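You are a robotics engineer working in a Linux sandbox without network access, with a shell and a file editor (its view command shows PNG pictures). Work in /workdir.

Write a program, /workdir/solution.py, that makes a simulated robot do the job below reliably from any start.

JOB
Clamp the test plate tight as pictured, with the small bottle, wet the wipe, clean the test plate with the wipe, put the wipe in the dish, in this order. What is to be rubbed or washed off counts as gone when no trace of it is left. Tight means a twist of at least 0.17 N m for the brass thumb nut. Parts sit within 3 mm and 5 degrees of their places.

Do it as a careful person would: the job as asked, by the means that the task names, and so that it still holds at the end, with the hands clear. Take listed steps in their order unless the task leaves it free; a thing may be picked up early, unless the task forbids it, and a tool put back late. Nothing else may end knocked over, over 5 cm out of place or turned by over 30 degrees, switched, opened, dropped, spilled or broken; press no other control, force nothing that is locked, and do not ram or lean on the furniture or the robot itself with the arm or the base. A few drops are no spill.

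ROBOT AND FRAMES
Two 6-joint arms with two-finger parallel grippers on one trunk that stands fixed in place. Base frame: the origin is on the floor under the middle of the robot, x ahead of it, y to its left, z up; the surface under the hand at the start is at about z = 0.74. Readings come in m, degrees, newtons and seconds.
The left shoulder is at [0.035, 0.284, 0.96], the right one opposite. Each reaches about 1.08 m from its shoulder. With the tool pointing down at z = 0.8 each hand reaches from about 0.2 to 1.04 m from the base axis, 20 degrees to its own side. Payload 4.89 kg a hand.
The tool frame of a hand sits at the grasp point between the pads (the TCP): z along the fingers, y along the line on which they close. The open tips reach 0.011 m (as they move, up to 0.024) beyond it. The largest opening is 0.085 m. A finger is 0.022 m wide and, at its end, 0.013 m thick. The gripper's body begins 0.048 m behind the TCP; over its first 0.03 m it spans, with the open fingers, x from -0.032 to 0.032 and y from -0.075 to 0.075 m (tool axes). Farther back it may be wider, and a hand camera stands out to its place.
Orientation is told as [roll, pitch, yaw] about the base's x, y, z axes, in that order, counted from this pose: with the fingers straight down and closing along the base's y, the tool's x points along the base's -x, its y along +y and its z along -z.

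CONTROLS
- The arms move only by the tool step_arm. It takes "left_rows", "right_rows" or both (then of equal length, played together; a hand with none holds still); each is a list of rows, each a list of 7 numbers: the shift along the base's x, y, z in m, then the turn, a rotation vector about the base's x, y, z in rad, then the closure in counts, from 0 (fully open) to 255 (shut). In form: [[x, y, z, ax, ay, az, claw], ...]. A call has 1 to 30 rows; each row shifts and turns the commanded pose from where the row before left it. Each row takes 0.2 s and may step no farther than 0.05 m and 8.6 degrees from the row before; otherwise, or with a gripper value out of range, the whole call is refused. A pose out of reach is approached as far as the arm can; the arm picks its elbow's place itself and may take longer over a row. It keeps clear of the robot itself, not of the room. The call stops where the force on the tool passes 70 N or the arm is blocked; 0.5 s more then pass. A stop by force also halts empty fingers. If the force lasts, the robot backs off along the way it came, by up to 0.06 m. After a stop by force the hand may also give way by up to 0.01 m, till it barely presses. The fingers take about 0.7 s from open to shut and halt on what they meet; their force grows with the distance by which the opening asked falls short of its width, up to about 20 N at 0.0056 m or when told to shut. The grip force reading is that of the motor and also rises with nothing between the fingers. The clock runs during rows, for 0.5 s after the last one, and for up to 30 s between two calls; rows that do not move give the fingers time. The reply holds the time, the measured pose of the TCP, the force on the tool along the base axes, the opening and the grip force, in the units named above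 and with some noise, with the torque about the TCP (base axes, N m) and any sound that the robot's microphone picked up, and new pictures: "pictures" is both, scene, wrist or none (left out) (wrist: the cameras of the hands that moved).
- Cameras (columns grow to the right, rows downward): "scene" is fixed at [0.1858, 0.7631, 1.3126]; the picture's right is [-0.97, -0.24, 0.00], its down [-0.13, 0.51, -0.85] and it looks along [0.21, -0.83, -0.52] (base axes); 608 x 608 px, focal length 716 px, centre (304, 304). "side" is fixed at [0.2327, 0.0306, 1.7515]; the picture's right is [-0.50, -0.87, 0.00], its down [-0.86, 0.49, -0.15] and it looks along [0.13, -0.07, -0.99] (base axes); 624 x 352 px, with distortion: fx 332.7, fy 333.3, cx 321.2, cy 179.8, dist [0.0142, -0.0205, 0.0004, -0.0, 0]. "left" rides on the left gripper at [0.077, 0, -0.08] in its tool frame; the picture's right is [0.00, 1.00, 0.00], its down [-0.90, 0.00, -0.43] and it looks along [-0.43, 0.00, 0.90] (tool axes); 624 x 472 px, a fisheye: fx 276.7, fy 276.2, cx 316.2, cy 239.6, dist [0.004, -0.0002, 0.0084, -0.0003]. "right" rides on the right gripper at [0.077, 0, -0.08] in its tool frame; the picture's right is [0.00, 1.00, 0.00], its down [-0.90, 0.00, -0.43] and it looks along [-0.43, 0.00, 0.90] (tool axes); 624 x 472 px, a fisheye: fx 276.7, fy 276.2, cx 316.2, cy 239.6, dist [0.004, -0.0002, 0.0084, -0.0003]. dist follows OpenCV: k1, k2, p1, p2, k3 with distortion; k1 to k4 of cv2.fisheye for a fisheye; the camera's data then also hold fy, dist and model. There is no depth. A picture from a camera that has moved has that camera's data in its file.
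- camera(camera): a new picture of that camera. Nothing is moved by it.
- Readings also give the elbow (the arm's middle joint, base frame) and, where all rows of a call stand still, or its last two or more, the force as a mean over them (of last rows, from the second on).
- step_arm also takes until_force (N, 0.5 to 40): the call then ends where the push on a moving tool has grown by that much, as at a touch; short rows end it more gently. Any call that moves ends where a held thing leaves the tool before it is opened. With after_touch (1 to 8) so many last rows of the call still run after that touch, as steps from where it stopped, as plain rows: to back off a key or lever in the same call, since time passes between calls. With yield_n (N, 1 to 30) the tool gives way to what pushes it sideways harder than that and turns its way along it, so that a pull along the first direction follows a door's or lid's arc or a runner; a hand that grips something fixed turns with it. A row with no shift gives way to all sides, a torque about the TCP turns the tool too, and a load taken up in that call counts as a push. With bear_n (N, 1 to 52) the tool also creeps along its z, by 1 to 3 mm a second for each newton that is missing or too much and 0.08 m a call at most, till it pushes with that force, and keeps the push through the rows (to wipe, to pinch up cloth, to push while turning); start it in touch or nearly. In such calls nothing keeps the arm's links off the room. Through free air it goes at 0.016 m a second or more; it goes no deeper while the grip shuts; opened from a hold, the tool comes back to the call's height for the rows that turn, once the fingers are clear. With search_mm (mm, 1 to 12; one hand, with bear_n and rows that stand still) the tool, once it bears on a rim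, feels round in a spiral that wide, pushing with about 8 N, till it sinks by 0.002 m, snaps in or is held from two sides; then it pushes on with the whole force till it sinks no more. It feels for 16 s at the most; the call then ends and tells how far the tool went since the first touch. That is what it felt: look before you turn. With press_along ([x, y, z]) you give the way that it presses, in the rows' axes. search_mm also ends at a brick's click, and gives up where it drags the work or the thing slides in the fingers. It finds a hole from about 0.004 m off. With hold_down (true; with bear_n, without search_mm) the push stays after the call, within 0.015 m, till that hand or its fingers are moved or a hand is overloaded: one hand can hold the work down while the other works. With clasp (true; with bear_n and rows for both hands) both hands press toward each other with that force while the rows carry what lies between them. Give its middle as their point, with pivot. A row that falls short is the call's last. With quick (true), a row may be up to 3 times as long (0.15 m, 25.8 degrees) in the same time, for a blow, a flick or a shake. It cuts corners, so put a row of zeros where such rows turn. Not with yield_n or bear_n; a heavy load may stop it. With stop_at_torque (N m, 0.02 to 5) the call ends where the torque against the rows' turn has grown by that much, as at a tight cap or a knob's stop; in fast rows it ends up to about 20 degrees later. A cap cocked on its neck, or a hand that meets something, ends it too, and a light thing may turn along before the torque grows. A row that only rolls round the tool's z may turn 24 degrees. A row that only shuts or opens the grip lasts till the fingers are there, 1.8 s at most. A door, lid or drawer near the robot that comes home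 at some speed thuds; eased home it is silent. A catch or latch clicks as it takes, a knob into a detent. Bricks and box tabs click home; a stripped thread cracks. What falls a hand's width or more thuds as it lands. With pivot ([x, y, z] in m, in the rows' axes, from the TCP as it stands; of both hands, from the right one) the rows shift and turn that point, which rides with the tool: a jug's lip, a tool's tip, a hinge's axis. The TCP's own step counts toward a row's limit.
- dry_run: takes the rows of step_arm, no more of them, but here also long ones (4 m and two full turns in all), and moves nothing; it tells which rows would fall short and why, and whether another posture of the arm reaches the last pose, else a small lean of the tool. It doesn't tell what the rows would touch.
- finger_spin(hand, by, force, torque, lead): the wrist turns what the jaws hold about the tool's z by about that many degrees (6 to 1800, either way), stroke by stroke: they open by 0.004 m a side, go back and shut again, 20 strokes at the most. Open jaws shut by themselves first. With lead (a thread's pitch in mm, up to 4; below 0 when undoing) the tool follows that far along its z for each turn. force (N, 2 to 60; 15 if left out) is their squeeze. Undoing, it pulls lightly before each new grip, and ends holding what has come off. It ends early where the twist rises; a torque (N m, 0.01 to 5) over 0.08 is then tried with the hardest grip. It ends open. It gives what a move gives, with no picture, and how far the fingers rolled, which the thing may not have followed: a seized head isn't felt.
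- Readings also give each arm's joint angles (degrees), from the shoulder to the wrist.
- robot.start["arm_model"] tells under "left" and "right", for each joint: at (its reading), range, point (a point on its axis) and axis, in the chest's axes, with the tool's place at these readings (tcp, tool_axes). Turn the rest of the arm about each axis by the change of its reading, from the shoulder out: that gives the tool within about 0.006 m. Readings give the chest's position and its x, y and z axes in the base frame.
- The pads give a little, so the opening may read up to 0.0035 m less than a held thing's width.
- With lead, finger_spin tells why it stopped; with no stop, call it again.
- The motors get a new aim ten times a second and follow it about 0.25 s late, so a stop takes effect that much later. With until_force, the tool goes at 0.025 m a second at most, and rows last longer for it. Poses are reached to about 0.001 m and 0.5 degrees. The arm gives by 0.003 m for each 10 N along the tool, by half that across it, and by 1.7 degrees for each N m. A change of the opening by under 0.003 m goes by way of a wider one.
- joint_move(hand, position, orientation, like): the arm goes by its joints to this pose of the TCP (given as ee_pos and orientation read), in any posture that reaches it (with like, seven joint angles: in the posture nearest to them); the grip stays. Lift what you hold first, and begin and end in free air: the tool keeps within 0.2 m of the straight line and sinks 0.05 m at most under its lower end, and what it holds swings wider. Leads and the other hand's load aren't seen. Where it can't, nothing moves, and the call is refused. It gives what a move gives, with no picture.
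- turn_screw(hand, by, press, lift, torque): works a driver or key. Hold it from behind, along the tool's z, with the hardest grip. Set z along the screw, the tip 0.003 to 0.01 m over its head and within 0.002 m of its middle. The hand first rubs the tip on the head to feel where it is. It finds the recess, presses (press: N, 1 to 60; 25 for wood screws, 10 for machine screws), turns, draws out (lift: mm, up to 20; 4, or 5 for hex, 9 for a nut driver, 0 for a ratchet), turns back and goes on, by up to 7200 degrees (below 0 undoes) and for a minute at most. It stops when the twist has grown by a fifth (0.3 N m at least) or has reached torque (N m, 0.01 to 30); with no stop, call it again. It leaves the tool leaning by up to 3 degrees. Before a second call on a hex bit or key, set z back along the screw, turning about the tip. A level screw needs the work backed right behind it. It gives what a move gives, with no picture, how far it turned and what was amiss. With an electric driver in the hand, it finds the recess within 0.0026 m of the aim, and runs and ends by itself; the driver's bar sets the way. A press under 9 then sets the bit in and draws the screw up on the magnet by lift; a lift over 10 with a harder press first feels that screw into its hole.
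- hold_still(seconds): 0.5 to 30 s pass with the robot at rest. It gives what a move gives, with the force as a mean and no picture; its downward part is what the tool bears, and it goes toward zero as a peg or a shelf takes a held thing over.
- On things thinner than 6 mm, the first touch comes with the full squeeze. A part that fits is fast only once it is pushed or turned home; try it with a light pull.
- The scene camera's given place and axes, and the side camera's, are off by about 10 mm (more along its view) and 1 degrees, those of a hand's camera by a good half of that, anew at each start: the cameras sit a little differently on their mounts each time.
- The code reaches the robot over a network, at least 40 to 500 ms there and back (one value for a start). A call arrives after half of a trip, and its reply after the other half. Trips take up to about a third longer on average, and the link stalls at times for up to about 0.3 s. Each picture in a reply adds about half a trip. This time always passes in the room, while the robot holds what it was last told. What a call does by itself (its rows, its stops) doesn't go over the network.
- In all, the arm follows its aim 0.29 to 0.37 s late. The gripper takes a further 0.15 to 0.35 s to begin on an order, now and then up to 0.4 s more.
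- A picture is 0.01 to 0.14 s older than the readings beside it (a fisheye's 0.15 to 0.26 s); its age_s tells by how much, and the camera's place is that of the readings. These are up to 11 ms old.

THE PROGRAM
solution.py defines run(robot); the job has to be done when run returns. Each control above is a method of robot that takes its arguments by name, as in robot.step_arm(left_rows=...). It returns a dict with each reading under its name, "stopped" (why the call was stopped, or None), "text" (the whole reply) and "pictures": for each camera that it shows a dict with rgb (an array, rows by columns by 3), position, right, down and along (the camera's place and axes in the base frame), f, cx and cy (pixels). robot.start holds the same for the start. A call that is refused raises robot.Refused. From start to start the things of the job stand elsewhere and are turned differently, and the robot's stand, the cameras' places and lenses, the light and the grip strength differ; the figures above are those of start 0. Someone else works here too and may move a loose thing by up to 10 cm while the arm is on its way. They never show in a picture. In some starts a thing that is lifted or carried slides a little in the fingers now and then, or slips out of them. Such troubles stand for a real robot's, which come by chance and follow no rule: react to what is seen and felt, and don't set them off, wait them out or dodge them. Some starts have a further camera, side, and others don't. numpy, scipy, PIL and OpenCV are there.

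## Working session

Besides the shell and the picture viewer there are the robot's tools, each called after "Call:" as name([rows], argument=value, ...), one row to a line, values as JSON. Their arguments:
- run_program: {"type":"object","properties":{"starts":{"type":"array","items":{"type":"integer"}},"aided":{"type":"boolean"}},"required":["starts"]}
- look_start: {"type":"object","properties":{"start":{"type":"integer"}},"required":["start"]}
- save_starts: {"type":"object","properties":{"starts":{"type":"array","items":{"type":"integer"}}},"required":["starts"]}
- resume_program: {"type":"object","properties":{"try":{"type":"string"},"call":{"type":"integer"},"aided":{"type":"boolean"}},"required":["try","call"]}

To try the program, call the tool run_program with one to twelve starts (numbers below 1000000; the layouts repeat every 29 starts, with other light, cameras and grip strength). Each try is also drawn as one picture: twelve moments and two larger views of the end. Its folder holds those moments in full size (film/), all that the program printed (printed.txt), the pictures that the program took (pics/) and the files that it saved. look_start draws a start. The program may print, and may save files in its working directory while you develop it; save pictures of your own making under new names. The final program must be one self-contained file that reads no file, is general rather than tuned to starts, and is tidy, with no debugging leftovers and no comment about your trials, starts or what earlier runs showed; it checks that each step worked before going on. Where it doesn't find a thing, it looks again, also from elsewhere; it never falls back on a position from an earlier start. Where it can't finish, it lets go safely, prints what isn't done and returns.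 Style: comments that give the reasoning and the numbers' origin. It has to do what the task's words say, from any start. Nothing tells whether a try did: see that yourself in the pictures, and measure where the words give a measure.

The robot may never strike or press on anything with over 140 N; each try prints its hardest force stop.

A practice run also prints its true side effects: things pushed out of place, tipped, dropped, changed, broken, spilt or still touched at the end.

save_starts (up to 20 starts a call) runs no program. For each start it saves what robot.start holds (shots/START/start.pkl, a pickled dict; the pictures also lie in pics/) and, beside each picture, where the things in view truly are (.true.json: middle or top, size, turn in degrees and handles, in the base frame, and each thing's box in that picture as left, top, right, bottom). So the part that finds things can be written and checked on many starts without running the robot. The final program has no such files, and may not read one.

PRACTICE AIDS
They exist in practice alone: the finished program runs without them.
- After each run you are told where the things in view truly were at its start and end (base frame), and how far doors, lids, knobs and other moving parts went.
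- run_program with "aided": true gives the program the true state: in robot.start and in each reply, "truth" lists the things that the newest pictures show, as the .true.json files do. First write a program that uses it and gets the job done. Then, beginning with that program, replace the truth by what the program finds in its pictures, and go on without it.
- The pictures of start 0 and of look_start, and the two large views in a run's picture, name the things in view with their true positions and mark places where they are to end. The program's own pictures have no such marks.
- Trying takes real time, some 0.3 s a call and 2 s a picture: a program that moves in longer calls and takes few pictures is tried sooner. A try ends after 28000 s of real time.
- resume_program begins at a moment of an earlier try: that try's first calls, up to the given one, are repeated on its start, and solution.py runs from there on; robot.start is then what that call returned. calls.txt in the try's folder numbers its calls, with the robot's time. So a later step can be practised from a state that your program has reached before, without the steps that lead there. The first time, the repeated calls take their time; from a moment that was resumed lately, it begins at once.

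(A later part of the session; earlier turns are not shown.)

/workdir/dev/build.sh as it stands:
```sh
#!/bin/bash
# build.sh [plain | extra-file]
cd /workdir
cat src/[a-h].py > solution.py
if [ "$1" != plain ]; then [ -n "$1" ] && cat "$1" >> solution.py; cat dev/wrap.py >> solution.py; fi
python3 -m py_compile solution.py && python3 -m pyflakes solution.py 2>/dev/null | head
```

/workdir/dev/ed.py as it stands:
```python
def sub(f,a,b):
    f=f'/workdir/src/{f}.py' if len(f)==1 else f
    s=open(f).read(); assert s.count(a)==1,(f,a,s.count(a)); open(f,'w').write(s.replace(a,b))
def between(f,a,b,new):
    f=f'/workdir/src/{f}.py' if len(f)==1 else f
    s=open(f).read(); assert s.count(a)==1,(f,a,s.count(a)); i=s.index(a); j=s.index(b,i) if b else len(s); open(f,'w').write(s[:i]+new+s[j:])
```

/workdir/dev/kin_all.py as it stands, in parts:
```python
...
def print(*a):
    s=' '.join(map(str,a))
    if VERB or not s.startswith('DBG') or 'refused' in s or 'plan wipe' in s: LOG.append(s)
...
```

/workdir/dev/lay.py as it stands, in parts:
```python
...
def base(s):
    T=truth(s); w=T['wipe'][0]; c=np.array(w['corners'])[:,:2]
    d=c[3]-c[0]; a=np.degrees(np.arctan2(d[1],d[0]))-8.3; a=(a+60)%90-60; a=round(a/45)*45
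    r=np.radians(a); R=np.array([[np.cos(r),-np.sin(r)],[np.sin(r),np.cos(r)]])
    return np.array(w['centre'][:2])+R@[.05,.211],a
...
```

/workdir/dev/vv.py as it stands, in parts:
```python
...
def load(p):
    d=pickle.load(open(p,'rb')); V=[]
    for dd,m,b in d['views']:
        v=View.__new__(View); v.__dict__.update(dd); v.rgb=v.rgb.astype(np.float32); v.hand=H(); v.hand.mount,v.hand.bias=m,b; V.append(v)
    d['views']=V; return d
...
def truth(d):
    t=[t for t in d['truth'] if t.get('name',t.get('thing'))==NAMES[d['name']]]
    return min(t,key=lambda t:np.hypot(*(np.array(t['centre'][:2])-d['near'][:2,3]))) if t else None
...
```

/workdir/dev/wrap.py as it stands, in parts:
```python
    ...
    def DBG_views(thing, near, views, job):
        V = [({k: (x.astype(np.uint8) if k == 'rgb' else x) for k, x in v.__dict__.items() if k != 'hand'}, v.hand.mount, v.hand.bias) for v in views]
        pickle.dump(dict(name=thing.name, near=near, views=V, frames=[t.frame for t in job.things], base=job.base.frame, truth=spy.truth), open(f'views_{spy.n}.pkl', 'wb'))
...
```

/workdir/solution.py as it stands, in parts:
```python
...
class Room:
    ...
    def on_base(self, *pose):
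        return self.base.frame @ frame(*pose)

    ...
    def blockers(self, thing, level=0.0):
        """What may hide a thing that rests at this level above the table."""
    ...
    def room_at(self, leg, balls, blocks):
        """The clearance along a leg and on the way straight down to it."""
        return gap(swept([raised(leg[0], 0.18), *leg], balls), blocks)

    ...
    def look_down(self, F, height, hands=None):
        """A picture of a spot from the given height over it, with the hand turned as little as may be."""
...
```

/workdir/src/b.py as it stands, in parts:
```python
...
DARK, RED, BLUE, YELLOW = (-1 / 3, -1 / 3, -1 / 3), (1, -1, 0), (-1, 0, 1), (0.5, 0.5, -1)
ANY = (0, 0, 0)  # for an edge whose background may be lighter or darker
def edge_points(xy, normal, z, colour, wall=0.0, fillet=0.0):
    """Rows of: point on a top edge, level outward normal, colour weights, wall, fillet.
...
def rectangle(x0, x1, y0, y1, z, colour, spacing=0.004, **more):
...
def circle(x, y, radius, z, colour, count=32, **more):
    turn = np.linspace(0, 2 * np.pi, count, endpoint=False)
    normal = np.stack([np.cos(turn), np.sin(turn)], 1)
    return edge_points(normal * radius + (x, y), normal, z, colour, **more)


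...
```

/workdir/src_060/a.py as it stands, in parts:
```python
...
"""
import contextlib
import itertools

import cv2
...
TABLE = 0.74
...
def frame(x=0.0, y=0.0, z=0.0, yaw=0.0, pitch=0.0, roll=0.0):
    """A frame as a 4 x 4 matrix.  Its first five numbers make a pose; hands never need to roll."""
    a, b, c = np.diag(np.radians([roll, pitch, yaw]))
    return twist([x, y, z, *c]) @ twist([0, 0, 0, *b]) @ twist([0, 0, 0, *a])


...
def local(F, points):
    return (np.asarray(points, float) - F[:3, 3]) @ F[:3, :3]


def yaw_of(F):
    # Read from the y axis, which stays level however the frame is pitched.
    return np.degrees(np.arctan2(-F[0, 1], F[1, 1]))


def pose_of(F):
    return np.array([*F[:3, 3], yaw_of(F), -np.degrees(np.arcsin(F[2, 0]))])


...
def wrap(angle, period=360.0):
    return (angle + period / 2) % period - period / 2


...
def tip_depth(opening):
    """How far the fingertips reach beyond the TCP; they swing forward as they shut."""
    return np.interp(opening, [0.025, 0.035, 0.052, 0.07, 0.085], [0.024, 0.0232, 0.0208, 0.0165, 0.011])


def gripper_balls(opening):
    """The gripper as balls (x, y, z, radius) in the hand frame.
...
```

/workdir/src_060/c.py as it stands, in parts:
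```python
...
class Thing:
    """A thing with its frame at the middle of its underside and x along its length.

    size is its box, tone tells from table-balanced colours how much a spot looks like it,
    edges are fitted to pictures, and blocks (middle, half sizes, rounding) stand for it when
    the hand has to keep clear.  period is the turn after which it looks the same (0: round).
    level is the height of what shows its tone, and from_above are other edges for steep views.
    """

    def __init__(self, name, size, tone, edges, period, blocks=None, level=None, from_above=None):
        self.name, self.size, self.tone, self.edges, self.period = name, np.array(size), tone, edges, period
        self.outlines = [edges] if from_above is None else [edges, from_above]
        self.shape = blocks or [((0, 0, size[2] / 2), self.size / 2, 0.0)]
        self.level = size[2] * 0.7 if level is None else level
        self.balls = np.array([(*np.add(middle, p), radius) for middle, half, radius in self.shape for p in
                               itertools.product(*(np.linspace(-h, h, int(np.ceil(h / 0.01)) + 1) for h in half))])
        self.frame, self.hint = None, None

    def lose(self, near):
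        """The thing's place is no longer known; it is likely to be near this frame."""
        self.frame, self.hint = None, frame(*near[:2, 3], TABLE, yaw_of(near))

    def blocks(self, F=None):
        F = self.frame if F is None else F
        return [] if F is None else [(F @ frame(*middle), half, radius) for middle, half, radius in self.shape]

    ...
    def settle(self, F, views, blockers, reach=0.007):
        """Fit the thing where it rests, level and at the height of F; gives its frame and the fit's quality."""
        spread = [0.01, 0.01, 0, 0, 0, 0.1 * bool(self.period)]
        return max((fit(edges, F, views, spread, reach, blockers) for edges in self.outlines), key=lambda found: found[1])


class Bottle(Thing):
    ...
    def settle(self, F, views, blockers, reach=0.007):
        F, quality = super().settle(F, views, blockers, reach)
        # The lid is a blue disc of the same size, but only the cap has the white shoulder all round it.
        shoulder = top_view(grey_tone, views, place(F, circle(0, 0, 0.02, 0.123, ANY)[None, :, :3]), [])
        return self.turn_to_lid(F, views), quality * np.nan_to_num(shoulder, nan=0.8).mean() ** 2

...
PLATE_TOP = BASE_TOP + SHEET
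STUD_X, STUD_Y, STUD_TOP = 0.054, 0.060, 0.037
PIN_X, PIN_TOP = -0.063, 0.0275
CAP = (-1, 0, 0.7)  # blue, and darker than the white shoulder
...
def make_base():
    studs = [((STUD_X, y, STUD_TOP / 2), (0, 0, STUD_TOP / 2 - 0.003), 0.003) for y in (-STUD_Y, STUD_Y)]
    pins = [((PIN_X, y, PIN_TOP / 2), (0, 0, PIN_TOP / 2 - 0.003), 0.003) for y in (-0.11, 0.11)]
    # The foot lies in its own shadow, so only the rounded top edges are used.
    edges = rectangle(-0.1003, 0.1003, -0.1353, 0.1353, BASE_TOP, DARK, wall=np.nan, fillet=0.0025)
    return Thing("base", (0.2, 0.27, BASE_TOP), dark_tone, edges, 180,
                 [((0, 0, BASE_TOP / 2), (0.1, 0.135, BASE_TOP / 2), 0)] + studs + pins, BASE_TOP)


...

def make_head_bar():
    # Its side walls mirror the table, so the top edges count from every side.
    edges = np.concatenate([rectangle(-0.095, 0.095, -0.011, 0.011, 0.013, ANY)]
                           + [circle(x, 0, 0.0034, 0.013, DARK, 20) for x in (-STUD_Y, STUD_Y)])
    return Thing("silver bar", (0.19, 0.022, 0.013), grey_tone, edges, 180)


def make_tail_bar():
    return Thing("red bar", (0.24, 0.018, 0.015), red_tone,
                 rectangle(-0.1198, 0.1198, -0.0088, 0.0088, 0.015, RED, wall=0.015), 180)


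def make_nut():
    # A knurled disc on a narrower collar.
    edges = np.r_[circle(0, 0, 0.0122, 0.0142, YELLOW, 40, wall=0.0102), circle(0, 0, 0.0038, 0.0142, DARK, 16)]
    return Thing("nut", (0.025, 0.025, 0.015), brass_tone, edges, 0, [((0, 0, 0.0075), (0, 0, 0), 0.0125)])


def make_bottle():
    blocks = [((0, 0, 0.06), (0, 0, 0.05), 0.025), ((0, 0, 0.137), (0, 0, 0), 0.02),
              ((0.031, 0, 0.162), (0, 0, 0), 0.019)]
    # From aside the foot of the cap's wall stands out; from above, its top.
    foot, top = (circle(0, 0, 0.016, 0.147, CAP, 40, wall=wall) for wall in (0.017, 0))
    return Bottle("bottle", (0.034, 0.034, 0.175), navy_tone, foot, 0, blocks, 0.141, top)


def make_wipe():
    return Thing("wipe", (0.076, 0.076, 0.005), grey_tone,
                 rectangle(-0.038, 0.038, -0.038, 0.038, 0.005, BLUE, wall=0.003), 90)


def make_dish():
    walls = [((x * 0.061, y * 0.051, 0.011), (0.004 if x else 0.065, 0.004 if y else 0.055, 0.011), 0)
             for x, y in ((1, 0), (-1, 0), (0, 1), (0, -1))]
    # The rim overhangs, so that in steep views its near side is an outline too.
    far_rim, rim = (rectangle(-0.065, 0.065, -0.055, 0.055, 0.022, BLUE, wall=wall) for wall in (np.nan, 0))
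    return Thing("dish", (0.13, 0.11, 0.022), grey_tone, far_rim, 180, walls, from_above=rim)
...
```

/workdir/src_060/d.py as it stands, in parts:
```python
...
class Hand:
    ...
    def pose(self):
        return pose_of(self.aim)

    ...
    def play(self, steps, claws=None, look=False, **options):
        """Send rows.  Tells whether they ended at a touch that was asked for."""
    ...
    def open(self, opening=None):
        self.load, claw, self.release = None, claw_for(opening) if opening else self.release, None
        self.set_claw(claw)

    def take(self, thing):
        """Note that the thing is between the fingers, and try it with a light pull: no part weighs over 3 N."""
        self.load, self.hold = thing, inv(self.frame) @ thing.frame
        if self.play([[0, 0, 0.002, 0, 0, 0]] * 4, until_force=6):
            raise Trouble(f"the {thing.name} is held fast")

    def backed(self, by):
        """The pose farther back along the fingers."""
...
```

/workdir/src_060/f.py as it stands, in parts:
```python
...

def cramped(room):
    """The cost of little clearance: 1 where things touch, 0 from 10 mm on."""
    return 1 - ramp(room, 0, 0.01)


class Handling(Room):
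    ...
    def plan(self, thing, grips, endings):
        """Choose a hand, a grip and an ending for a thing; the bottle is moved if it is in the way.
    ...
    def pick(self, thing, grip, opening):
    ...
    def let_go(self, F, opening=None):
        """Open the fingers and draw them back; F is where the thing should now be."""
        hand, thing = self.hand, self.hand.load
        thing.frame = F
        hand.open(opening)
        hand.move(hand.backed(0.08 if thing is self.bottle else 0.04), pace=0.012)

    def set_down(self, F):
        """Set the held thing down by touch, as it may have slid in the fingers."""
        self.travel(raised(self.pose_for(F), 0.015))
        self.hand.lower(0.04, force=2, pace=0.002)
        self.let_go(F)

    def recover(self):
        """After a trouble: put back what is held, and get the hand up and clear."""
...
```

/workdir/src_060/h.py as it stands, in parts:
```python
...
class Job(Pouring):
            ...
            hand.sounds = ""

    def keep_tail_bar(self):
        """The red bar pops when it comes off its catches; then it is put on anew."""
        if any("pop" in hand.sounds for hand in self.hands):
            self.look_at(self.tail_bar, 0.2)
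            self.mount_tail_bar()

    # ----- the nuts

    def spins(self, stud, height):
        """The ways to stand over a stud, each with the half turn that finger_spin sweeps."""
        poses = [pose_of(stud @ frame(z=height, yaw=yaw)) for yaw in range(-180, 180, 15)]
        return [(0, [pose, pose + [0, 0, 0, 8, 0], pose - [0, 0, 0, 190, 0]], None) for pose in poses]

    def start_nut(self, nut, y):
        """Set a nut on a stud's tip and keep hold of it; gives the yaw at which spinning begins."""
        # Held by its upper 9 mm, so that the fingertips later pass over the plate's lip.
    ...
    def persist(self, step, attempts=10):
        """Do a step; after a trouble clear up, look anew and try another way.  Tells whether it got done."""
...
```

```bash
cd /workdir; sed -n '/^\[157 /,/^\[300 /p' runs/060_start102/dbg.txt | cut -c1-150 | grep -v "line up" | head -90; grep -n "nut" runs/060_start98/dbg.txt | cut -c1-130 | sed -n '5,40p'
```

```text
[157 p43 620s] DBG stopped stopped in row 5 (left hand): the held thing left the tool; the commanded pose is now the measured one
[157 p43 620s] Trouble: stopped in row 5 (left hand): the held thing left the tool; the commanded pose is now the measured one
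[161 p44 626s] DBG find nut merit 0.92 [ 0.5898 -0.1184  0.74   -0.083  -0.    ]
[162 p44 626s] DBG plan nut left pick [  0.59   -0.118   0.77  -90.083  -0.   ] put [ 0.456 -0.16   0.806 -0.083 -0.   ] open 0.037
[163 p45 631s] DBG check nut q=0.67 moved [ 0.4 -0.6  0. ] 0.00
[164 p46 633s] DBG check nut q=0.70 moved [0.1 2.4 0. ] 0.00
[169 p47 641s] DBG hold nut q=0.59 reach 0.003 [ -0.   -0.1 -30.1] [90.02 -0.2 ] roll -0.10 op 0.0246 f 40.9
[170 p48 646s] DBG hold nut q=0.60 reach 0.008 [ -0.6   0.1 -30.1] [90.02 -0.2 ] roll -0.10 op 0.0246 f 40.7
[173 p48 651s] DBG thread nut try 0 touched True sunk 0.2 at [-0.56  0.4   7.2 ] yaw -0.12 F [-0.6, 0.5, 0.8]
[174 p48 673s] DBG spin the grip shut on nothing 200.0 2 [  0.4558  -0.1604   0.8043 -20.2993   0.2   ] 32.2
[175 p49 675s] DBG nut q=0.00 [0.  0.  3.5]
[175 p49 675s] Trouble: the nut is not on its stud
[178 p50 681s] DBG nut q=0.17 [  0.06  -0.14 -10.19]
[180 p51 684s] DBG find nut merit 0.84 [ 0.4093 -0.1613  0.756  -0.083  -0.    ]
[181 p51 684s] DBG plan nut left pick [ 0.409 -0.161  0.786 44.917 -0.   ] put [ 0.456 -0.16   0.806 -0.083 -0.   ] open 0.037
[182 p52 691s] DBG check nut q=0.77 moved [0.8 0.2 0. ] 0.00
[183 p53 693s] DBG check nut q=0.87 moved [0.1 0.2 0. ] 0.00
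[188 p54 702s] DBG hold nut q=0.95 reach 0.003 [  0.3   0.6 -30.2] [-44.78  -0.  ] roll 0.00 op 0.0248 f 40.9
[189 p55 705s] DBG hold nut q=0.95 reach 0.003 [  0.2   0.1 -30.2] [-44.78   0.  ] roll 0.00 op 0.0248 f 40.7
[192 p55 709s] DBG thread nut try 0 touched True sunk 1.7 at [0.53 0.76 5.7 ] yaw 0.18 F [0.9, 0.4, -1.1]
[193 p55 752s] DBG spin None 720.0 5 [   0.456    -0.1598    0.8046 -180.       -0.    ] 0.0
[194 p56 758s] DBG nut q=0.97 [-0.07  0.12  4.66]
[196 p56 826s] DBG spin None 1080.0 7 [  0.4566  -0.1598   0.8    179.7965  -0.4   ] 0.1
[197 p57 833s] DBG nut q=0.97 [-0.06  0.12  1.97]
[199 p57 874s] DBG spin the twist at the wrist rose to the torque asked for 428.0 5 [  0.4564  -0.1598   0.8016 -31.3      0.4   ] 0.1
[200 p58 876s] DBG nut q=0.97 [-0.13  0.17  0.6 ]
[203 p58 878s] DBG plan red bar left pick [ 0.538  0.16   0.768 80.373 -0.   ] put [ 0.339 -0.12   0.785 89.917 -0.   ] open 0.030
[204 p59 884s] DBG check red bar q=0.95 moved [-0.8  0.4  0. ] -0.07
[205 p60 885s] DBG check red bar q=0.95 moved [-0.2  0.4  0. ] 0.04
[210 p61 894s] DBG hold red bar q=0.91 reach 0.003 [ 20.2   0.2 -29.1] [-0.18  0.32] roll -0.11 op 0.018 f 40.4
[211 p62 899s] DBG hold red bar q=0.91 reach 0.003 [ 20.3   0.2 -28.2] [-0.17  0.4 ] roll -0.11 op 0.018 f 41.5
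[215 p62 907s] DBG heard snap
[215 p62 907s] DBG thread red bar try 0 touched True sunk 9.4 at [0.01 0.03 1.46] yaw -0.09 F [-1.5, 3.5, -2.0]
[222 p62 921s] DBG press height 1.3 F [-0.1, -0.7, 0.3]
[226 p63 927s] DBG check red bar q=0.95 moved [-0.1  0.   0. ] -0.04
[228 p64 931s] DBG check wipe q=0.97 moved [0.8 0.3 0. ] -0.03
[228 p64 931s] DBG shades from above left [1.23 1.26 1.31 1.34 1.35]
[230 p65 934s] DBG check bottle q=0.81 moved [-1.1  0.8  0. ] -4.00
[232 p66 936s] DBG check wipe q=0.97 moved [-0.1 -0.1  0. ] -0.03
[234 p66 957s] DBG plan bottle right [   0.52    -0.247    0.868 -138.083  -60.   ] [  0.339  -0.263   0.9   -75.    -60.   ] [   0.468   -0.293    0.
[235 p67 963s] DBG cap 1.00 0.00
[238 p67 969s] DBG squeeze 112 0.1 41.2
[239 p67 971s] DBG squeeze 114 6.4 41.2
[240 p67 972s] DBG squeeze 116 11.8 41.2
[241 p67 974s] DBG squeeze 118 12.0 41.2
[242 p67 975s] DBG squeeze 120 16.0 41.2
[243 p67 977s] DBG squeeze 122 20.1 41.2
[243 p67 977s] DBG grasp 122 0.0484 20.1
[246 p68 983s] DBG cover 1.0 192
[248 p68 990s] DBG squeeze 124 24.8 41.2
[255 p69 1008s] DBG check bottle q=0.87 moved [ 2.6 -0.9  0. ] 0.00
[258 p70 1019s] DBG check wipe q=0.97 moved [-0.2 -0.   0. ] -0.05
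[258 p70 1019s] DBG shades from above left [0.8  0.81 0.83 0.85 0.89]
[259 p70 1019s] DBG plan wipe left pick [ 0.352 -0.31   0.752  7.808 -0.   ] put [ 0.352 -0.31   0.97   7.808  0.   ] open 0.085
[264 p73 1028s] DBG check wipe q=0.97 moved [ 0.4 -0.1  0. ] 0.06
[265 p74 1030s] DBG check wipe q=0.97 moved [0.4 0.1 0. ] 0.09
[267 p74 1035s] DBG tips 0.1 -0.9
[268 p74 1036s] DBG gather 0.0856 1.0
[269 p74 1039s] DBG gather 0.0757 1.5
[270 p74 1041s] DBG gather 0.0663 2.6
[271 p74 1043s] DBG gather 0.0542 2.0
[272 p74 1044s] DBG gather 0.0468 1.0
[273 p74 1046s] DBG gather 0.0374 2.0
[274 p74 1048s] DBG gather 0.0297 0.9
[275 p74 1050s] DBG gather 0.0207 4.4
[276 p74 1051s] DBG gathered 0.0207 4.8
[278 p74 1054s] DBG pinch 0.0207 5.1
[287 p75 1076s] DBG wipe [-0.0034  0.0989  0.    ] [35, 15]
[296 p76 1109s] DBG wipe [-0.0059  0.0985  0.    ] [33]
[298 p77 1112s] DBG smear [-0.005  0.024  0.036] 1.0
[307 p78 1145s] DBG wipe [-0.0058  0.0974  0.    ] [34]
[309 p79 1148s] DBG smear [0.002 0.031 0.039] 1.0
[311 p80 1152s] DBG check dish q=0.95 moved [-0.1 -0.1  0. ] -0.24
[312 p81 1154s] DBG wipe [-0.006   0.0974  0.    ] [34]
[313 p81 1154s] DBG plan wipe left pick [ 0.396 -0.002  0.777  9.917 -0.   ] put [ 0.396 -0.002  0.97   9.917  0.   ] open 0.052
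[315 p81 1162s] DBG tips 16.3 -0.3
[316 p81 1164s] DBG gather 0.0522 0.3
[317 p81 1165s] DBG gather 0.044 1.8
[318 p81 1167s] DBG gather 0.0362 2.1
[319 p81 1169s] DBG gather 0.027 3.3
[320 p81 1171s] DBG gather 0.019 7.8
[321 p81 1172s] DBG gathered 0.0188 6.7
[323 p81 1175s] DBG pinch 0.0188 5.9
[324 p82 1180s] DBG check dish q=0.62 moved [ 0.8 -1.2  0. ] 0.18
[332 p83 1197s] DBG check dish q=0.93 moved [-1.1  1.4  0. ] -0.15
[333 p84 1199s] DBG wipe [ 0.1781 -0.1107  0.    ] [48]
[334 p84 1204s] Done.
[334 p84 1204s] DBG cpu 111
117:[334 p43 1110s] DBG check nut q=0.97 moved [-0.7  0.3  0. ] 0.00
118:[338 p43 1118s] Trouble: the nut is held fast
121:[343 p44 1126s] DBG find nut merit 0.89 [ 0.4942 -0.0079  0.74   -0.0475 -0.    ]
122:[344 p44 1126s] DBG plan nut left pick [  0.494  -0.008   0.77  -90.048  -0.   ] put [ 0.406  0.009  0.806 59.952 -0.   ] open
123:[345 p45 1133s] DBG check nut q=0.68 moved [0.1 0.  0. ] 0.00
124:[346 p46 1135s] DBG check nut q=0.88 moved [-0.1 -0.2  0. ] 0.00
125:[351 p47 1144s] DBG hold nut q=0.94 reach 0.003 [  0.9   0.1 -30.6] [90.05 -0.1 ] roll -0.10 op 0.0245 f 24.7
126:[352 p48 1152s] DBG hold nut q=0.00 FAILED
127:[352 p48 1152s] Trouble: the nut is not in the fingers as it should be
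130:[357 p49 1159s] DBG nut q=0.00 [0.  0.  3.5]
131:[359 p50 1162s] DBG find nut merit 0.39 [ 0.4138  0.0084  0.756  -0.0475 -0.    ]
132:[360 p50 1162s] DBG plan nut left pick [ 0.414  0.008  0.786 89.952 -0.   ] put [ 0.406  0.009  0.806 14.952 -0.   ] open 0.03
133:[361 p51 1166s] DBG check nut q=0.82 moved [0.4 3.1 0. ] 0.00
134:[362 p52 1168s] DBG check nut q=0.53 moved [0.1 2.8 0. ] 0.00
135:[366 p52 1180s] Trouble: the nut is held fast
136:[372 p53 1189s] DBG nut q=0.00 [0.  0.  3.5]
137:[374 p54 1192s] DBG find nut merit 0.00 None
138:[384 p59 1209s] DBG find nut merit 0.31 [ 0.448   0.0084  0.756  -0.0475 -0.    ]
139:[385 p59 1209s] DBG plan nut left pick [ 0.448  0.008  0.786 -0.048 -0.   ] put [  0.406   0.009   0.806 104.952  -0.   ] open
140:[386 p60 1215s] DBG check nut q=0.36 moved [-0.3 -0.1  0. ] 0.00
141:[386 p60 1215s] DBG find nut merit 0.55 None
142:[386 p60 1215s] Trouble: the nut is not where it was
143:[389 p61 1220s] DBG find nut merit 0.31 [ 0.4475  0.0085  0.756  -0.0475 -0.    ]
144:[390 p61 1220s] DBG plan nut left pick [  0.447   0.009   0.786 179.952  -0.   ] put [ 0.406  0.009  0.806 44.952 -0.   ] open
145:[391 p62 1228s] DBG check nut q=0.43 moved [-3.   0.2  0. ] 0.00
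146:[391 p62 1228s] DBG find nut merit 0.55 None
147:[391 p62 1228s] Trouble: the nut is not where it was
148:[393 p63 1233s] DBG find nut merit 0.28 [ 0.4471  0.0088  0.756  -0.0475 -0.    ]
149:[394 p63 1233s] DBG plan nut left pick [  0.447   0.009   0.786 179.952  -0.   ] put [ 0.406  0.009  0.806 14.952 -0.   ] open
150:[395 p64 1239s] DBG check nut q=0.38 moved [-2.7 -0.2  0. ] 0.00
151:[395 p64 1239s] DBG find nut merit 0.55 None
152:[395 p64 1239s] Trouble: the nut is not where it was
153:[398 p65 1245s] DBG find nut merit 0.29 [ 0.4473  0.0084  0.756  -0.0475 -0.    ]
154:[399 p65 1245s] DBG plan nut left pick [ 0.447  0.008  0.786 -0.048 -0.   ] put [ 0.406  0.009  0.806 59.952 -0.   ] open 0.03
155:[400 p66 1250s] DBG check nut q=0.32 moved [0.4 0.7 0. ] 0.00
156:[400 p66 1250s] DBG find nut merit 0.55 None
```

```bash
cd /workdir; ls runs/*/views_*.pkl | wc -l; cat > dev/u1.py <<'E'
import sys,glob
exec(open('/workdir/dev/vv.py').read().split("if __name__")[0])
np.set_printoptions(suppress=True,precision=3,linewidth=160)
for p in sorted(glob.glob('/workdir/runs/*/views_*.pkl')):
    d=load(p); t=truth(d)
    if d['name'] in ('red bar','silver bar'): print(p[14:],d['name'],len(d['views']), None if not t else (local(d['base'],t['centre']).round(3),t['yaw'],t.get('tilt')))
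E
python3 dev/u1.py; python3 dev/vv.py runs/060_start104/$(ls runs/060_start104 | grep views | head -1) runs/061_start35/views_81.pkl runs/061_start35/views_101.pkl
```

```text
54
059_start1/views_155.pkl red bar 3 (array([-0.063, -0.   ,  0.026]), -90.0, 0)
059_start1/views_94.pkl silver bar 3 (array([0.067, 0.015, 0.028]), 90.0, 90)
059_start13/views_108.pkl silver bar 3 (array([0.06 , 0.001, 0.036]), -85.0, 10)
059_start13/views_127.pkl red bar 3 (array([-0.063, -0.   ,  0.026]), -90.0, 0)
059_start13/views_91.pkl silver bar 3 (array([0.058, 0.001, 0.036]), -87.0, 9)
059_start14/views_142.pkl red bar 3 (array([-0.062,  0.   ,  0.026]), -135.0, 0)
059_start14/views_98.pkl silver bar 3 (array([0.087, 0.297, 0.006]), -123.0, 0)
059_start19/views_136.pkl red bar 3 (array([0.067, 0.083, 0.038]), -93.0, 80)
059_start19/views_168.pkl red bar 3 (array([-0.063, -0.006,  0.037]), -90.0, 90)
059_start19/views_94.pkl silver bar 3 (array([0.091, 0.214, 0.015]), -96.0, 5)
059_start2/views_101.pkl silver bar 3 (array([0.081, 0.181, 0.011]), -45.0, 90)
059_start2/views_119.pkl silver bar 3 (array([0.081, 0.181, 0.011]), -45.0, 90)
059_start2/views_137.pkl red bar 3 (array([0.031, 0.091, 0.024]), 88.0, 0)
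059_start2/views_92.pkl silver bar 3 (array([0.081, 0.181, 0.011]), -45.0, 90)
059_start27/views_103.pkl silver bar 3 None
059_start27/views_143.pkl red bar 3 (array([0.155, 0.207, 0.007]), -100.0, 0)
059_start6/views_132.pkl silver bar 3 (array([0.066, 0.001, 0.028]), -90.0, 90)
059_start6/views_151.pkl red bar 3 (array([-0.063, -0.   ,  0.026]), -90.0, 0)
059_start6/views_167.pkl red bar 3 (array([-0.063, -0.   ,  0.024]), -90.0, 0)
059_start6/views_91.pkl silver bar 3 (array([0.066, 0.001, 0.028]), -90.0, 90)
059_start8/views_139.pkl red bar 3 (array([-0.041,  0.027,  0.024]), -91.0, 0)
059_start8/views_92.pkl silver bar 3 (array([0.079, 0.217, 0.015]), -93.0, 5)
060_start104/views_163.pkl red bar 3 (array([0.192, 0.308, 0.009]), -90.0, 90)
060_start104/views_174.pkl red bar 3 (array([0.192, 0.308, 0.009]), -90.0, 90)
060_start104/views_185.pkl red bar 3 (array([0.192, 0.308, 0.009]), -90.0, 90)
060_start104/views_195.pkl red bar 3 (array([0.192, 0.308, 0.009]), -90.0, 90)
060_start104/views_207.pkl red bar 3 (array([0.192, 0.308, 0.009]), -90.0, 90)
060_start104/views_216.pkl red bar 3 (array([0.192, 0.308, 0.009]), -90.0, 90)
060_start104/views_226.pkl red bar 3 (array([0.192, 0.308, 0.009]), -90.0, 90)
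060_start104/views_236.pkl red bar 3 (array([0.192, 0.308, 0.009]), -90.0, 90)
060_start104/views_248.pkl red bar 3 (array([0.192, 0.308, 0.009]), -90.0, 90)
060_start88/views_83.pkl silver bar 3 (array([0.111, 0.294, 0.006]), 110.0, 0)
060_start93/views_146.pkl red bar 3 (array([0.095, 0.295, 0.007]), -108.0, 0)
061_start35/views_101.pkl red bar 3 (array([-0.   ,  0.153,  0.009]), -179.0, 90)
061_start35/views_122.pkl silver bar 3 (array([0.001, 0.137, 0.024]), -1.0, 5)
061_start35/views_142.pkl silver bar 3 (array([0.001, 0.136, 0.024]), 0.0, 5)
061_start35/views_162.pkl silver bar 3 (array([0.001, 0.137, 0.024]), -1.0, 6)
061_start35/views_182.pkl silver bar 3 (array([0.001, 0.138, 0.024]), -1.0, 6)
061_start35/views_202.pkl silver bar 3 (array([-0.   ,  0.138,  0.024]), -1.0, 6)
061_start35/views_81.pkl red bar 3 (array([-0.   ,  0.169,  0.007]), -180.0, 180)
061_start88/views_102.pkl red bar 3 (array([-0.003,  0.168,  0.007]), -179.0, 180)
061_start88/views_122.pkl red bar 3 (array([0.001, 0.169, 0.007]), -179.0, 0)
061_start88/views_142.pkl red bar 3 (array([0.001, 0.168, 0.007]), -180.0, 180)
061_start88/views_159.pkl red bar 3 (array([0.001, 0.153, 0.009]), -180.0, 90)
061_start88/views_177.pkl silver bar 3 (array([0.058, 0.287, 0.006]), 73.0, 180)
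runs/060_start104/views_163.pkl red bar {'name': 'tail clamp bar', 'centre': [0.545, 0.308, 0.749], 'size': [0.24, 0.018, 0.015], 'yaw': -90.0, 'tilt': 90, 'foot_top_z': [0.74, 0.758]}
runs/061_start35/views_81.pkl red bar {'name': 'tail clamp bar', 'centre': [0.452, 0.119, 0.747], 'size': [0.24, 0.018, 0.015], 'yaw': -180.0, 'tilt': 180, 'foot_top_z': [0.74, 0.755]}
runs/061_start35/views_101.pkl red bar {'name': 'tail clamp bar', 'centre': [0.452, 0.103, 0.749], 'size': [0.24, 0.018, 0.015], 'yaw': -179.0, 'tilt': 90, 'foot_top_z': [0.74, 0.758]}
```

View /workdir/pics/m.png

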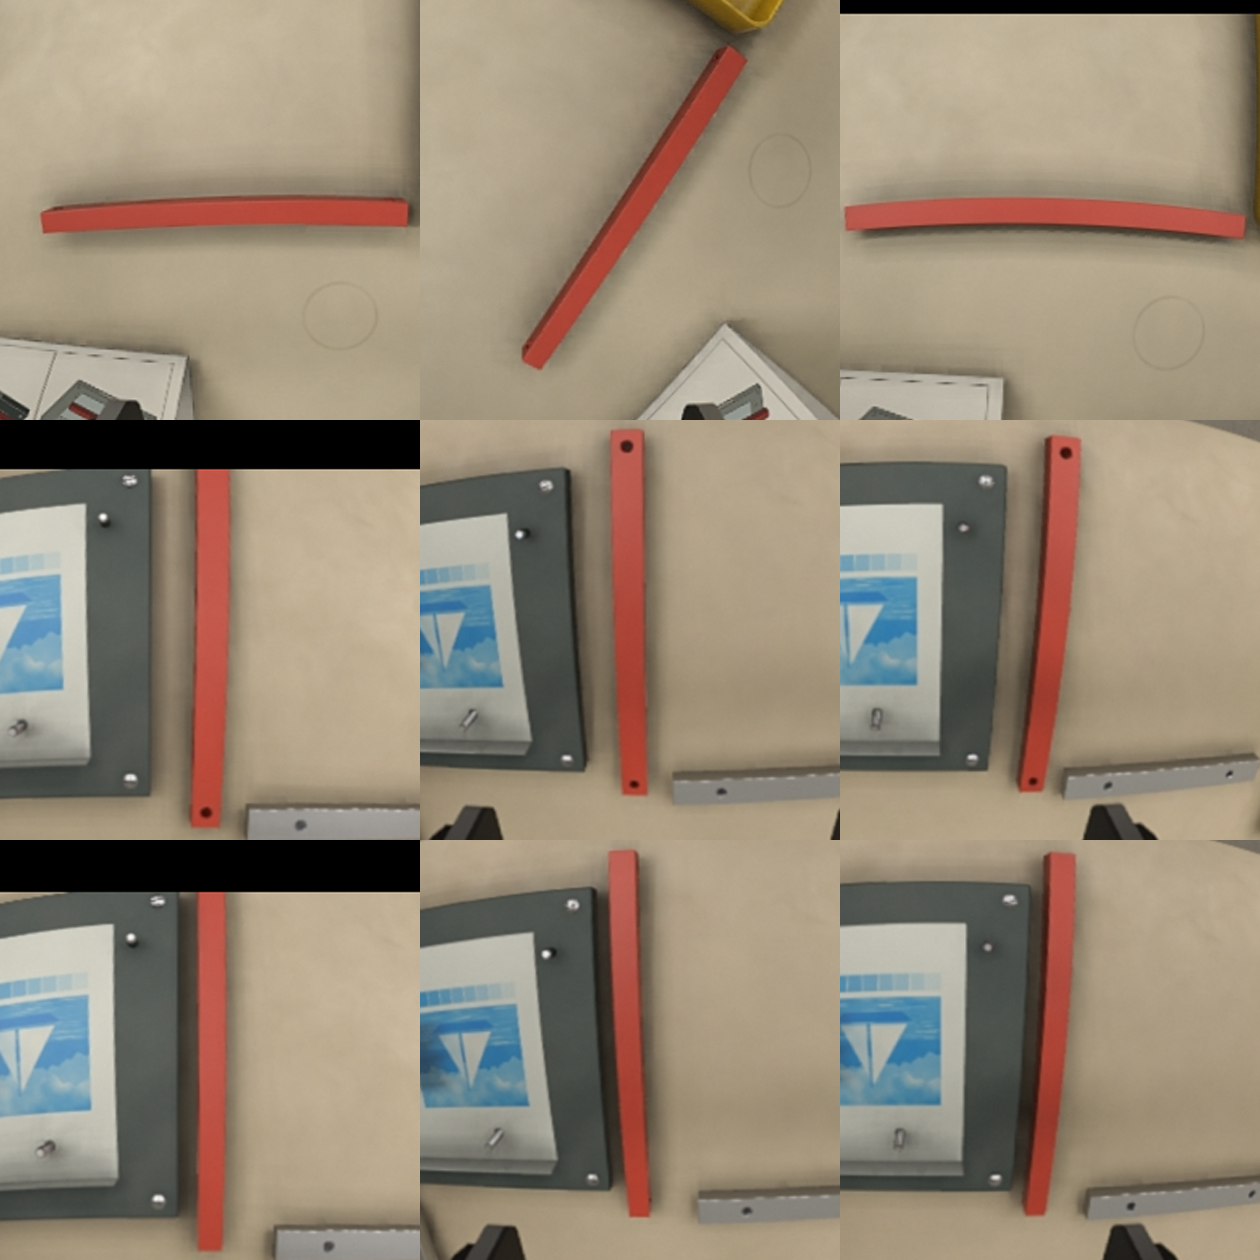

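```bash
cd /workdir; rm -rf src_061; cp -r src src_061; cat > /tmp/e.py <<'E'
exec(open('/workdir/dev/ed.py').read())
sub('a','import contextlib\nimport itertools','import contextlib\nimport copy\nimport itertools')
sub('c','''    level is the height of what shows its tone, and from_above are other edges for steep views.
    """

    def __init__(self, name, size, tone, edges, period, blocks=None, level=None, from_above=None):
''','''    level is the height of what shows its tone, and from_above are other edges for steep views.
    fallen names the other postures in which it may land if it is dropped, each a thing of its own.
    """

    def __init__(self, name, size, tone, edges, period, blocks=None, level=None, from_above=None, fallen=()):
''')
sub('c','''        self.frame, self.hint = None, None

    def lose(self, near):
        """The thing's place is no longer known; it is likely to be near this frame."""
        self.frame, self.hint = None, frame(*near[:2, 3], TABLE, yaw_of(near))
''','''        self.frame, self.hint, self.posture = None, None, "upright"
        self.models = {"upright": copy.copy(self), **dict(fallen)}

    def assume(self, posture, F):
        """The thing lies at this frame in this posture."""
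        vars(self).update(vars(self.models[posture]), models=self.models, posture=posture, frame=F)

    def lose(self, near):
        """The thing's place is no longer known; it is likely to be near this frame."""
        self.assume("upright", None)
        self.hint = frame(*near[:2, 3], TABLE, yaw_of(near))
''')
between('c','def make_head_bar():','def make_bottle():','''def make_head_bar():
    # Its side walls mirror the table, so the top edges count from every side.  Top and bottom are alike.
    edges = np.concatenate([rectangle(-0.095, 0.095, -0.011, 0.011, 0.013, ANY)]
                           + [circle(x, 0, 0.0034, 0.013, DARK, 20) for x in (-STUD_Y, STUD_Y)])
    on_side = Thing("silver bar", (0.19, 0.013, 0.022), grey_tone,
                    rectangle(-0.095, 0.095, -0.0065, 0.0065, 0.022, ANY), 180)
    return Thing("silver bar", (0.19, 0.022, 0.013), grey_tone, edges, 180, fallen={"on its side": on_side})


def make_tail_bar():
    def bar(width, height, *sockets, fallen=()):
        edges = rectangle(-0.1198, 0.1198, 0.0002 - width / 2, width / 2 - 0.0002, height, RED, wall=height)
        edges = np.concatenate([edges] + [circle(x, 0, 0.003, height, DARK, 32) for x in sockets])
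        return Thing("red bar", (0.24, width, height), red_tone, edges, 180, fallen=fallen)

    return bar(0.018, 0.015, fallen={"on its side": bar(0.015, 0.018), "on its back": bar(0.018, 0.015, -PIN_Y, PIN_Y)})


def make_nut():
    """A knurled disc, 24.4 mm wide and 10.2 mm thick, on a collar 14 mm wide and 4 mm high."""
    def flat(top, fallen=()):
        edges = np.r_[circle(0, 0, 0.0122, top, YELLOW, 40, wall=0.0102), circle(0, 0, 0.0038, 0.0142, DARK, 16)]
        return Thing("nut", (0.025, 0.025, 0.015), brass_tone, edges, 0, [((0, 0, 0.0075), (0, 0, 0), 0.0125)], fallen=fallen)

    # On its rim, the frame lies under the disc's middle and x points to the collar.
    rim = [edge_points([(x, 0.0122 * side)], [(0, side)], 0.0244, YELLOW, fillet=0.0122)
           for x in np.linspace(-0.004, 0.004, 8) for side in (-1, 1)]
    for x, radius, turns in ((-0.0051, 0.0122, range(-60, 61, 10)), (0.0051, 0.0122, (-60, -50, 50, 60)),
                             (0.0091, 0.007, range(-45, 46, 10))):
        rim += [edge_points([(x, y)], [(np.sign(x), 0)], 0.0122 + z, YELLOW, wall=2 * z)
                for y, z in radius * np.c_[np.sin(np.radians(turns)), np.cos(np.radians(turns))]]
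    on_rim = Thing("nut", (0.014, 0.025, 0.025), brass_tone, np.concatenate(rim), 360, [((0, 0, 0.0122), (0, 0, 0), 0.0125)])
    return flat(0.0142, {"on its rim": on_rim, "on its head": flat(0.0102)})


''')
sub('c','PIN_X, PIN_TOP = -0.063, 0.0275','PIN_X, PIN_Y, PIN_TOP = -0.063, 0.11, 0.0275')
sub('c','0.003) for y in (-0.11, 0.11)]','0.003) for y in (-PIN_Y, PIN_Y)]')
sub('d','''        if self.play([[0, 0, 0.002, 0, 0, 0]] * 4, until_force=6):
''','''        if self.play([[0, 0, 0.002, 0, 0, 0]] * 4, until_force=6):
            self.load = None
            thing.lose(thing.frame)
''')
sub('h','''    # ----- the nuts
''','''    def roll_bar(self, bar):
        """Roll a fallen bar on: set on the tips of its pegs, 6 mm off its middle, it tips onto the plate."""
        x, top = (STUD_X, STUD_TOP) if bar is self.head_bar else (PIN_X, PIN_TOP)
        x -= np.sign(x) * (0.006 + self.whim * self.dice.uniform(-0.001, 0.001))
        # Never end for end, or it would be rolled back again.
        rest = self.on_base(x, 0, top, np.copysign(90, wrap(yaw_of(bar.frame) - yaw_of(self.base.frame))))
        grip, opening, _, _ = self.plan(bar, bar_grips(bar), lambda grip: [(0, [pose_of(rest @ grip)], None)])
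        self.pick(bar, grip, opening)
        self.set_down(rest, 0.07)
        bar.lose(rest)

    # ----- the nuts

    def turn_nut(self, nut):
        """Turn a fallen nut toward upright by pitching the hand, and set it on the plate.

        Let go within 25 degrees of standing on its rim, or 39 of standing upright, it falls into that posture.
        """
        on_rim = nut.posture == "on its rim"
        middle, grips = frame(z=0.0122 if on_rim else 0.0051), []
        for yaw, pitch in itertools.product(range(0, 360, 90 if on_rim else 30), (-35, -20, 0, 30, 45)):
            # The fingertips' lower corner stays 1.5 mm over the ground; the nut sits near that corner.
            lean, aside = np.radians(pitch), np.sign(pitch) * (0 if on_rim else -0.005)
            deep = min(0.003, (middle[2, 3] - 0.0015 - 0.011 * abs(np.sin(lean)) - aside * np.sin(lean)) / np.cos(lean))
            grips.append((0, middle @ frame(yaw=yaw, pitch=pitch) @ frame(aside, 0, tip_depth(0) - deep), 0.025))

        def endings(grip):
            yaw, pitch = pose_of(grip)[3:]
            way = -np.round(np.cos(np.radians(yaw))) if on_rim else 1
            # Where there is no room to turn it, it is only fetched.
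            for cost, turn in ((0, 80), (3, 0)) + ((0.5, 62),) * on_rim:
                for y, heading in itertools.product((0.07, -0.07), range(0, 360, 45)):
                    F = self.on_base(-0.01, y, PLATE_TOP + 0.0125, heading, way * turn) @ frame(yaw=-yaw) @ inv(middle)
                    if -36 < pitch + way * turn < 56 and (way or not turn):
                        if self.room_at([pose_of(F @ frame(z=0.002) @ grip)], gripper_balls(0.037), self.blocks(nut, self.plate)) > -0.004:
                            yield cost + abs(wrap(yaw_of(F) - yaw_of(nut.frame))) / 720, [pose_of(F @ grip)], F

        grip, opening, _, F = self.plan(nut, grips, endings)
        self.pick(nut, grip, opening)
        self.set_down(F)
        nut.lose(F)
''')
sub('f','''def cramped(room):''','''def bar_grips(bar):
    """Grips for a bar that lies anyhow: by its upper 10 mm and near its middle if there is room."""
    return [(20 * abs(x) + cost, frame(x, 0, bar.size[2] - deep + tip_depth(0), yaw), bar.size[1])
            for x in (0, -0.025, 0.025, -0.05, 0.05) for cost, deep in ((0, 0.01), (1, 0.0035)) for yaw in (0, 180)]


def cramped(room):''')
sub('f','''    def set_down(self, F):''','''    def set_down(self, F, opening=None):''')
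sub('f','''        self.let_go(F)

    def recover''','''        self.let_go(F, opening)

    def recover''')
E
python3 /tmp/e.py; grep -n "let_go\|set_down" src/*.py; cat > dev/x_right.py <<'E'


def run(robot):
    job = Job(robot)
    NAMES = {'plate': 'test plate', 'silver bar': 'head clamp bar', 'red bar': 'tail clamp bar', 'nut': 'brass thumb nut'}
    def see(thing, near, height):
        views = [job.look_down(near @ frame(yaw=turn) @ frame(0.06), height) for turn in (0, 120, 240)]
        DBG_views(thing, near, views, job)
        t = min((t for t in SPY.truth if t['name'] == NAMES[thing.name]), key=lambda t: np.hypot(*(np.array(t['centre'][:2]) - near[:2, 3])))
        print('SEEN', thing.name, local(job.base.frame, t['centre']).round(4), t['yaw'], t.get('tilt'))
        return t
    job.persist(job.get_acquainted, 2); job.persist(job.mount_plate, 2)
    check0, hold0 = Job.check, Job.measure_hold
    def check(self, thing, view, *a, **k):
        F, q = thing.settle(thing.frame, [view], self.blockers(thing, thing.frame[2, 3] - TABLE))
        print('DBG soft check', thing.posture, round(q, 2), (local(thing.frame, F[:3, 3]) * 1e3).round(1), round(wrap(yaw_of(F) - yaw_of(thing.frame)), 1))
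        if thing is job.bottle: check0(self, thing, view, *a, **k)
    def hold(self):
        try: hold0(self)
        except Trouble: print('DBG opening', self.hand.opening)
    Job.check, Job.measure_hold = check, hold
    put = {}
    set0 = Job.set_down
    def set_down(self, F, *a):
        put['F'] = F; set0(self, F, *a); print('DBG put', self.hand.pose.round(3))
    Job.set_down = set_down
    def after_nut(nut, axis):
        t = see(nut, nut.hint, 0.09); tilt = t.get('tilt', 0); z = t['foot_top_z'][0]
        yaw = np.degrees(np.arctan2(axis[1], axis[0]))
        if tilt < 45: nut.assume('upright', frame(*t['centre'][:2], z))
        elif tilt > 135: nut.assume('on its head', frame(*t['centre'][:2], z))
        else: nut.assume('on its rim', frame(*t['centre'][:2], z, yaw) @ frame(-0.002))
        print('DBG posture', nut.posture, round(yaw))
    def turn(nut, pretend=None):
        collar = {'upright': [0, 0, -1], 'on its head': [0, 0, 1], 'on its rim': [1, 0, 0]}[nut.posture]
        if pretend == 'head': nut.assume('on its head', nut.frame @ frame(z=0.004))
        if pretend == 'back': nut.assume('on its rim', nut.frame @ frame(yaw=180)); collar = [-1, 0, 0]
        job.turn_nut(nut)
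        after_nut(nut, put['F'][:3, :3] @ collar)
    def roll(bar):
        job.roll_bar(bar)
        t = see(bar, bar.hint, 0.2); tilt = t.get('tilt', 0)
        posture = 'on its side' if 45 < tilt < 135 else 'on its back' if tilt > 135 and bar is job.tail_bar else 'upright'
        bar.assume(posture, frame(*t['centre'][:2], t['centre'][2] - bar.models[posture].size[2] / 2, t['yaw']))
    def attempt(f):
        try: f()
        except Trouble as t:
            print('Trouble', t); job.persist(job.recover, 1)
    def silver():
        home = job.head_bar.frame
        for _ in range(4): roll(job.head_bar)
        bar = job.head_bar
        grip, opening, _, _ = job.plan(bar, bar_grips(bar), lambda grip: [(0, [pose_of(home @ grip)], None)])
        job.pick(bar, grip, opening); job.set_down(home)
    def red():
        home = job.tail_bar.frame
        for _ in range(5): roll(job.tail_bar)
        bar = job.tail_bar
        grip, opening, _, _ = job.plan(bar, bar_grips(bar), lambda grip: [(0, [pose_of(home @ grip)], None)])
        job.pick(bar, grip, opening); job.set_down(home)
    def nuts():
        nut = job.nuts[0]
        turn(nut, 'head')
        if nut.posture == 'on its rim': turn(nut, 'back')
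        for _ in range(3):
            if nut.posture != 'upright': turn(nut)
    for f in (red, silver, nuts): attempt(f)
E
dev/build.sh dev/x_right.py
```

```text
src/f.py:154:    def let_go(self, F, opening=None):
src/f.py:161:    def set_down(self, F, opening=None):
src/f.py:165:        self.let_go(F, opening)
src/f.py:172:            self.set_down(thing.frame)
src/g.py:131:        self.set_down(F)
src/h.py:81:            self.let_go(seat, opening)
src/h.py:141:        self.set_down(rest, 0.07)
src/h.py:172:        self.set_down(F)
```

Call:
run_program(starts=[35,38], aided=true)

```text
start 35: the program ran to its end; ended at 551 s after 261 calls; force stops 0; side effects: none; picture: runs/062_start35/film.png
truly, at the start (base frame, m): test plate middle [0.42, 0.206, 0.749], turned 14.0 degrees; head clamp bar middle [0.568, 0.241, 0.746], turned -88.0 degrees; tail clamp bar middle [0.612, 0.219, 0.747], turned -92.0 degrees; brass thumb nut middle [0.686, 0.29, 0.747], turned 119.0 degrees; brass thumb nut middle [0.677, 0.07, 0.747], turned -146.0 degrees; small bottle middle [0.532, -0.277, 0.813], turned -37.0 degrees; wipe middle [0.402, -0.26, 0.743]; waste top [0.628, -0.156, 0.744], turned -93.0 degrees; small bottle flip lid middle [0.55, -0.252, 0.902], turned to 130.0 degrees (shut 0.0, open 140.0); small bottle cap middle [0.532, -0.277, 0.88], turned -37.0 degrees; dish middle [0.628, -0.156, 0.751], turned -93.0 degrees; keeper cap middle [0.502, 0.59, 0.874], turned -90.0 degrees; scrap tray middle [0.502, 0.455, 0.757], turned -90.0 degrees; leaflet middle [0.819, -0.002, 0.873], turned -87.0 degrees; leaflet middle [0.791, 0.695, 0.873], turned -90.0 degrees; gum pipe middle [0.502, 0.695, 0.853], turned -90.0 degrees
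truly, at the end (base frame, m): test plate middle [0.451, -0.05, 0.765], turned -90.0 degrees; head clamp bar middle [0.566, 0.243, 0.751], turned 92.0 degrees; tail clamp bar middle [0.613, 0.218, 0.749], turned 88.0 degrees; brass thumb nut middle [0.686, 0.29, 0.747], turned 119.0 degrees; brass thumb nut middle [0.653, 0.081, 0.753], turned -161.0 degrees; small bottle middle [0.532, -0.277, 0.813], turned -37.0 degrees; wipe middle [0.402, -0.26, 0.743]; waste top [0.628, -0.156, 0.744], turned -93.0 degrees; leaflet middle [0.819, -0.002, 0.873], turned -87.0 degrees; dish middle [0.628, -0.156, 0.751], turned -93.0 degrees; small bottle flip lid middle [0.55, -0.252, 0.902], turned to 130.0 degrees (shut 0.0, open 140.0); small bottle cap middle [0.532, -0.277, 0.88], turned -37.0 degrees; scrap tray middle [0.502, 0.455, 0.757], turned -90.0 degrees
truly, parts that move: small bottle flip lid turns from 0 (shut) to 140 (open) degrees: 130 at the start, 130 to 130 on the way, 130 at the end
[72 184s] SEEN red bar [-0.0431  0.      0.026 ] -90.0 90
[91 221s] SEEN red bar [-0.0441  0.001   0.024 ] -90.0 180
[110 254s] SEEN red bar [-0.0451  0.001   0.026 ] -90.0 90
[129 286s] SEEN red bar [-0.0431  0.002   0.024 ] -89.0 0
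[148 319s] SEEN red bar [-0.0441  0.001   0.026 ] -90.0 90
[180 382s] SEEN silver bar [0.0309 0.0002 0.028 ] -90.0 90
[199 420s] SEEN silver bar [0.0359 0.0002 0.023 ] -90.0 180
[218 453s] SEEN silver bar [0.0169 0.0002 0.023 ] -88.0 0
[237 486s] SEEN silver bar [ 0.0329 -0.0008  0.028 ] -93.0 90
[259 548s] Trouble stopped in row 7 (left hand): the held thing left the tool; the commanded pose is now the measured one

start 38: the program ran to its end; ended at 607 s after 295 calls; force stops 0; side effects: none; picture: runs/062_start38/film.png
truly, at the start (base frame, m): test plate middle [0.366, 0.224, 0.749], turned -95.0 degrees; head clamp bar middle [0.487, 0.262, 0.746], turned 91.0 degrees; tail clamp bar middle [0.544, 0.19, 0.747], turned -95.0 degrees; brass thumb nut middle [0.59, 0.033, 0.747], turned 20.0 degrees; brass thumb nut middle [0.607, 0.089, 0.747], turned 54.0 degrees; small bottle middle [0.466, -0.289, 0.813], turned 72.0 degrees; wipe middle [0.352, -0.26, 0.743]; waste top [0.566, -0.125, 0.744], turned -87.0 degrees; small bottle flip lid middle [0.437, -0.279, 0.902], turned to 130.0 degrees (shut 0.0, open 140.0); small bottle cap middle [0.466, -0.289, 0.88], turned 72.0 degrees; dish middle [0.566, -0.125, 0.751], turned -87.0 degrees; leaflet middle [0.769, 0.052, 0.873], turned -96.0 degrees; scrap tray middle [0.452, 0.455, 0.757], turned -90.0 degrees; keeper cap middle [0.452, 0.59, 0.874], turned -90.0 degrees
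truly, at the end (base frame, m): test plate middle [0.402, -0.051, 0.765], turned -89.0 degrees; head clamp bar middle [0.487, 0.263, 0.751], turned 91.0 degrees; tail clamp bar middle [0.544, 0.189, 0.749], turned 84.0 degrees; brass thumb nut middle [0.59, 0.033, 0.747], turned 20.0 degrees; brass thumb nut middle [0.393, 0.025, 0.764], turned -44.0 degrees; small bottle middle [0.466, -0.289, 0.813], turned 72.0 degrees; wipe middle [0.352, -0.26, 0.743]; waste top [0.566, -0.125, 0.744], turned -87.0 degrees; dish middle [0.566, -0.125, 0.751], turned -87.0 degrees; small bottle flip lid middle [0.437, -0.279, 0.902], turned to 130.0 degrees (shut 0.0, open 140.0); small bottle cap middle [0.466, -0.289, 0.88], turned 72.0 degrees; scrap tray middle [0.452, 0.455, 0.757], turned -90.0 degrees; leaflet middle [0.769, 0.052, 0.873], turned -96.0 degrees
truly, parts that move: small bottle flip lid turns from 0 (shut) to 140 (open) degrees: 130 at the start, 130 to 130 on the way, 130 at the end
[77 184s] SEEN red bar [-0.045  -0.0041  0.026 ] -90.0 90
[96 220s] SEEN red bar [-0.038   0.0019  0.024 ] -89.0 180
[115 251s] SEEN red bar [-0.043   0.0009  0.026 ] -90.0 90
[134 282s] SEEN red bar [-0.043   0.0009  0.024 ] -90.0 0
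[153 314s] SEEN red bar [-0.043   0.0019  0.026 ] -90.0 90
[185 375s] SEEN silver bar [ 0.03  -0.002  0.028] 85.0 90
[204 408s] SEEN silver bar [0.032 0.001 0.023] 92.0 180
[223 440s] SEEN silver bar [ 0.013 -0.001  0.023] 88.0 0
[242 471s] SEEN silver bar [0.036 0.    0.028] 85.0 90
[274 551s] SEEN nut [-0.0091  0.0739  0.029 ] 88.0 90
[295 607s] SEEN nut [-0.0091  0.0749  0.024 ] -44.0 0
```

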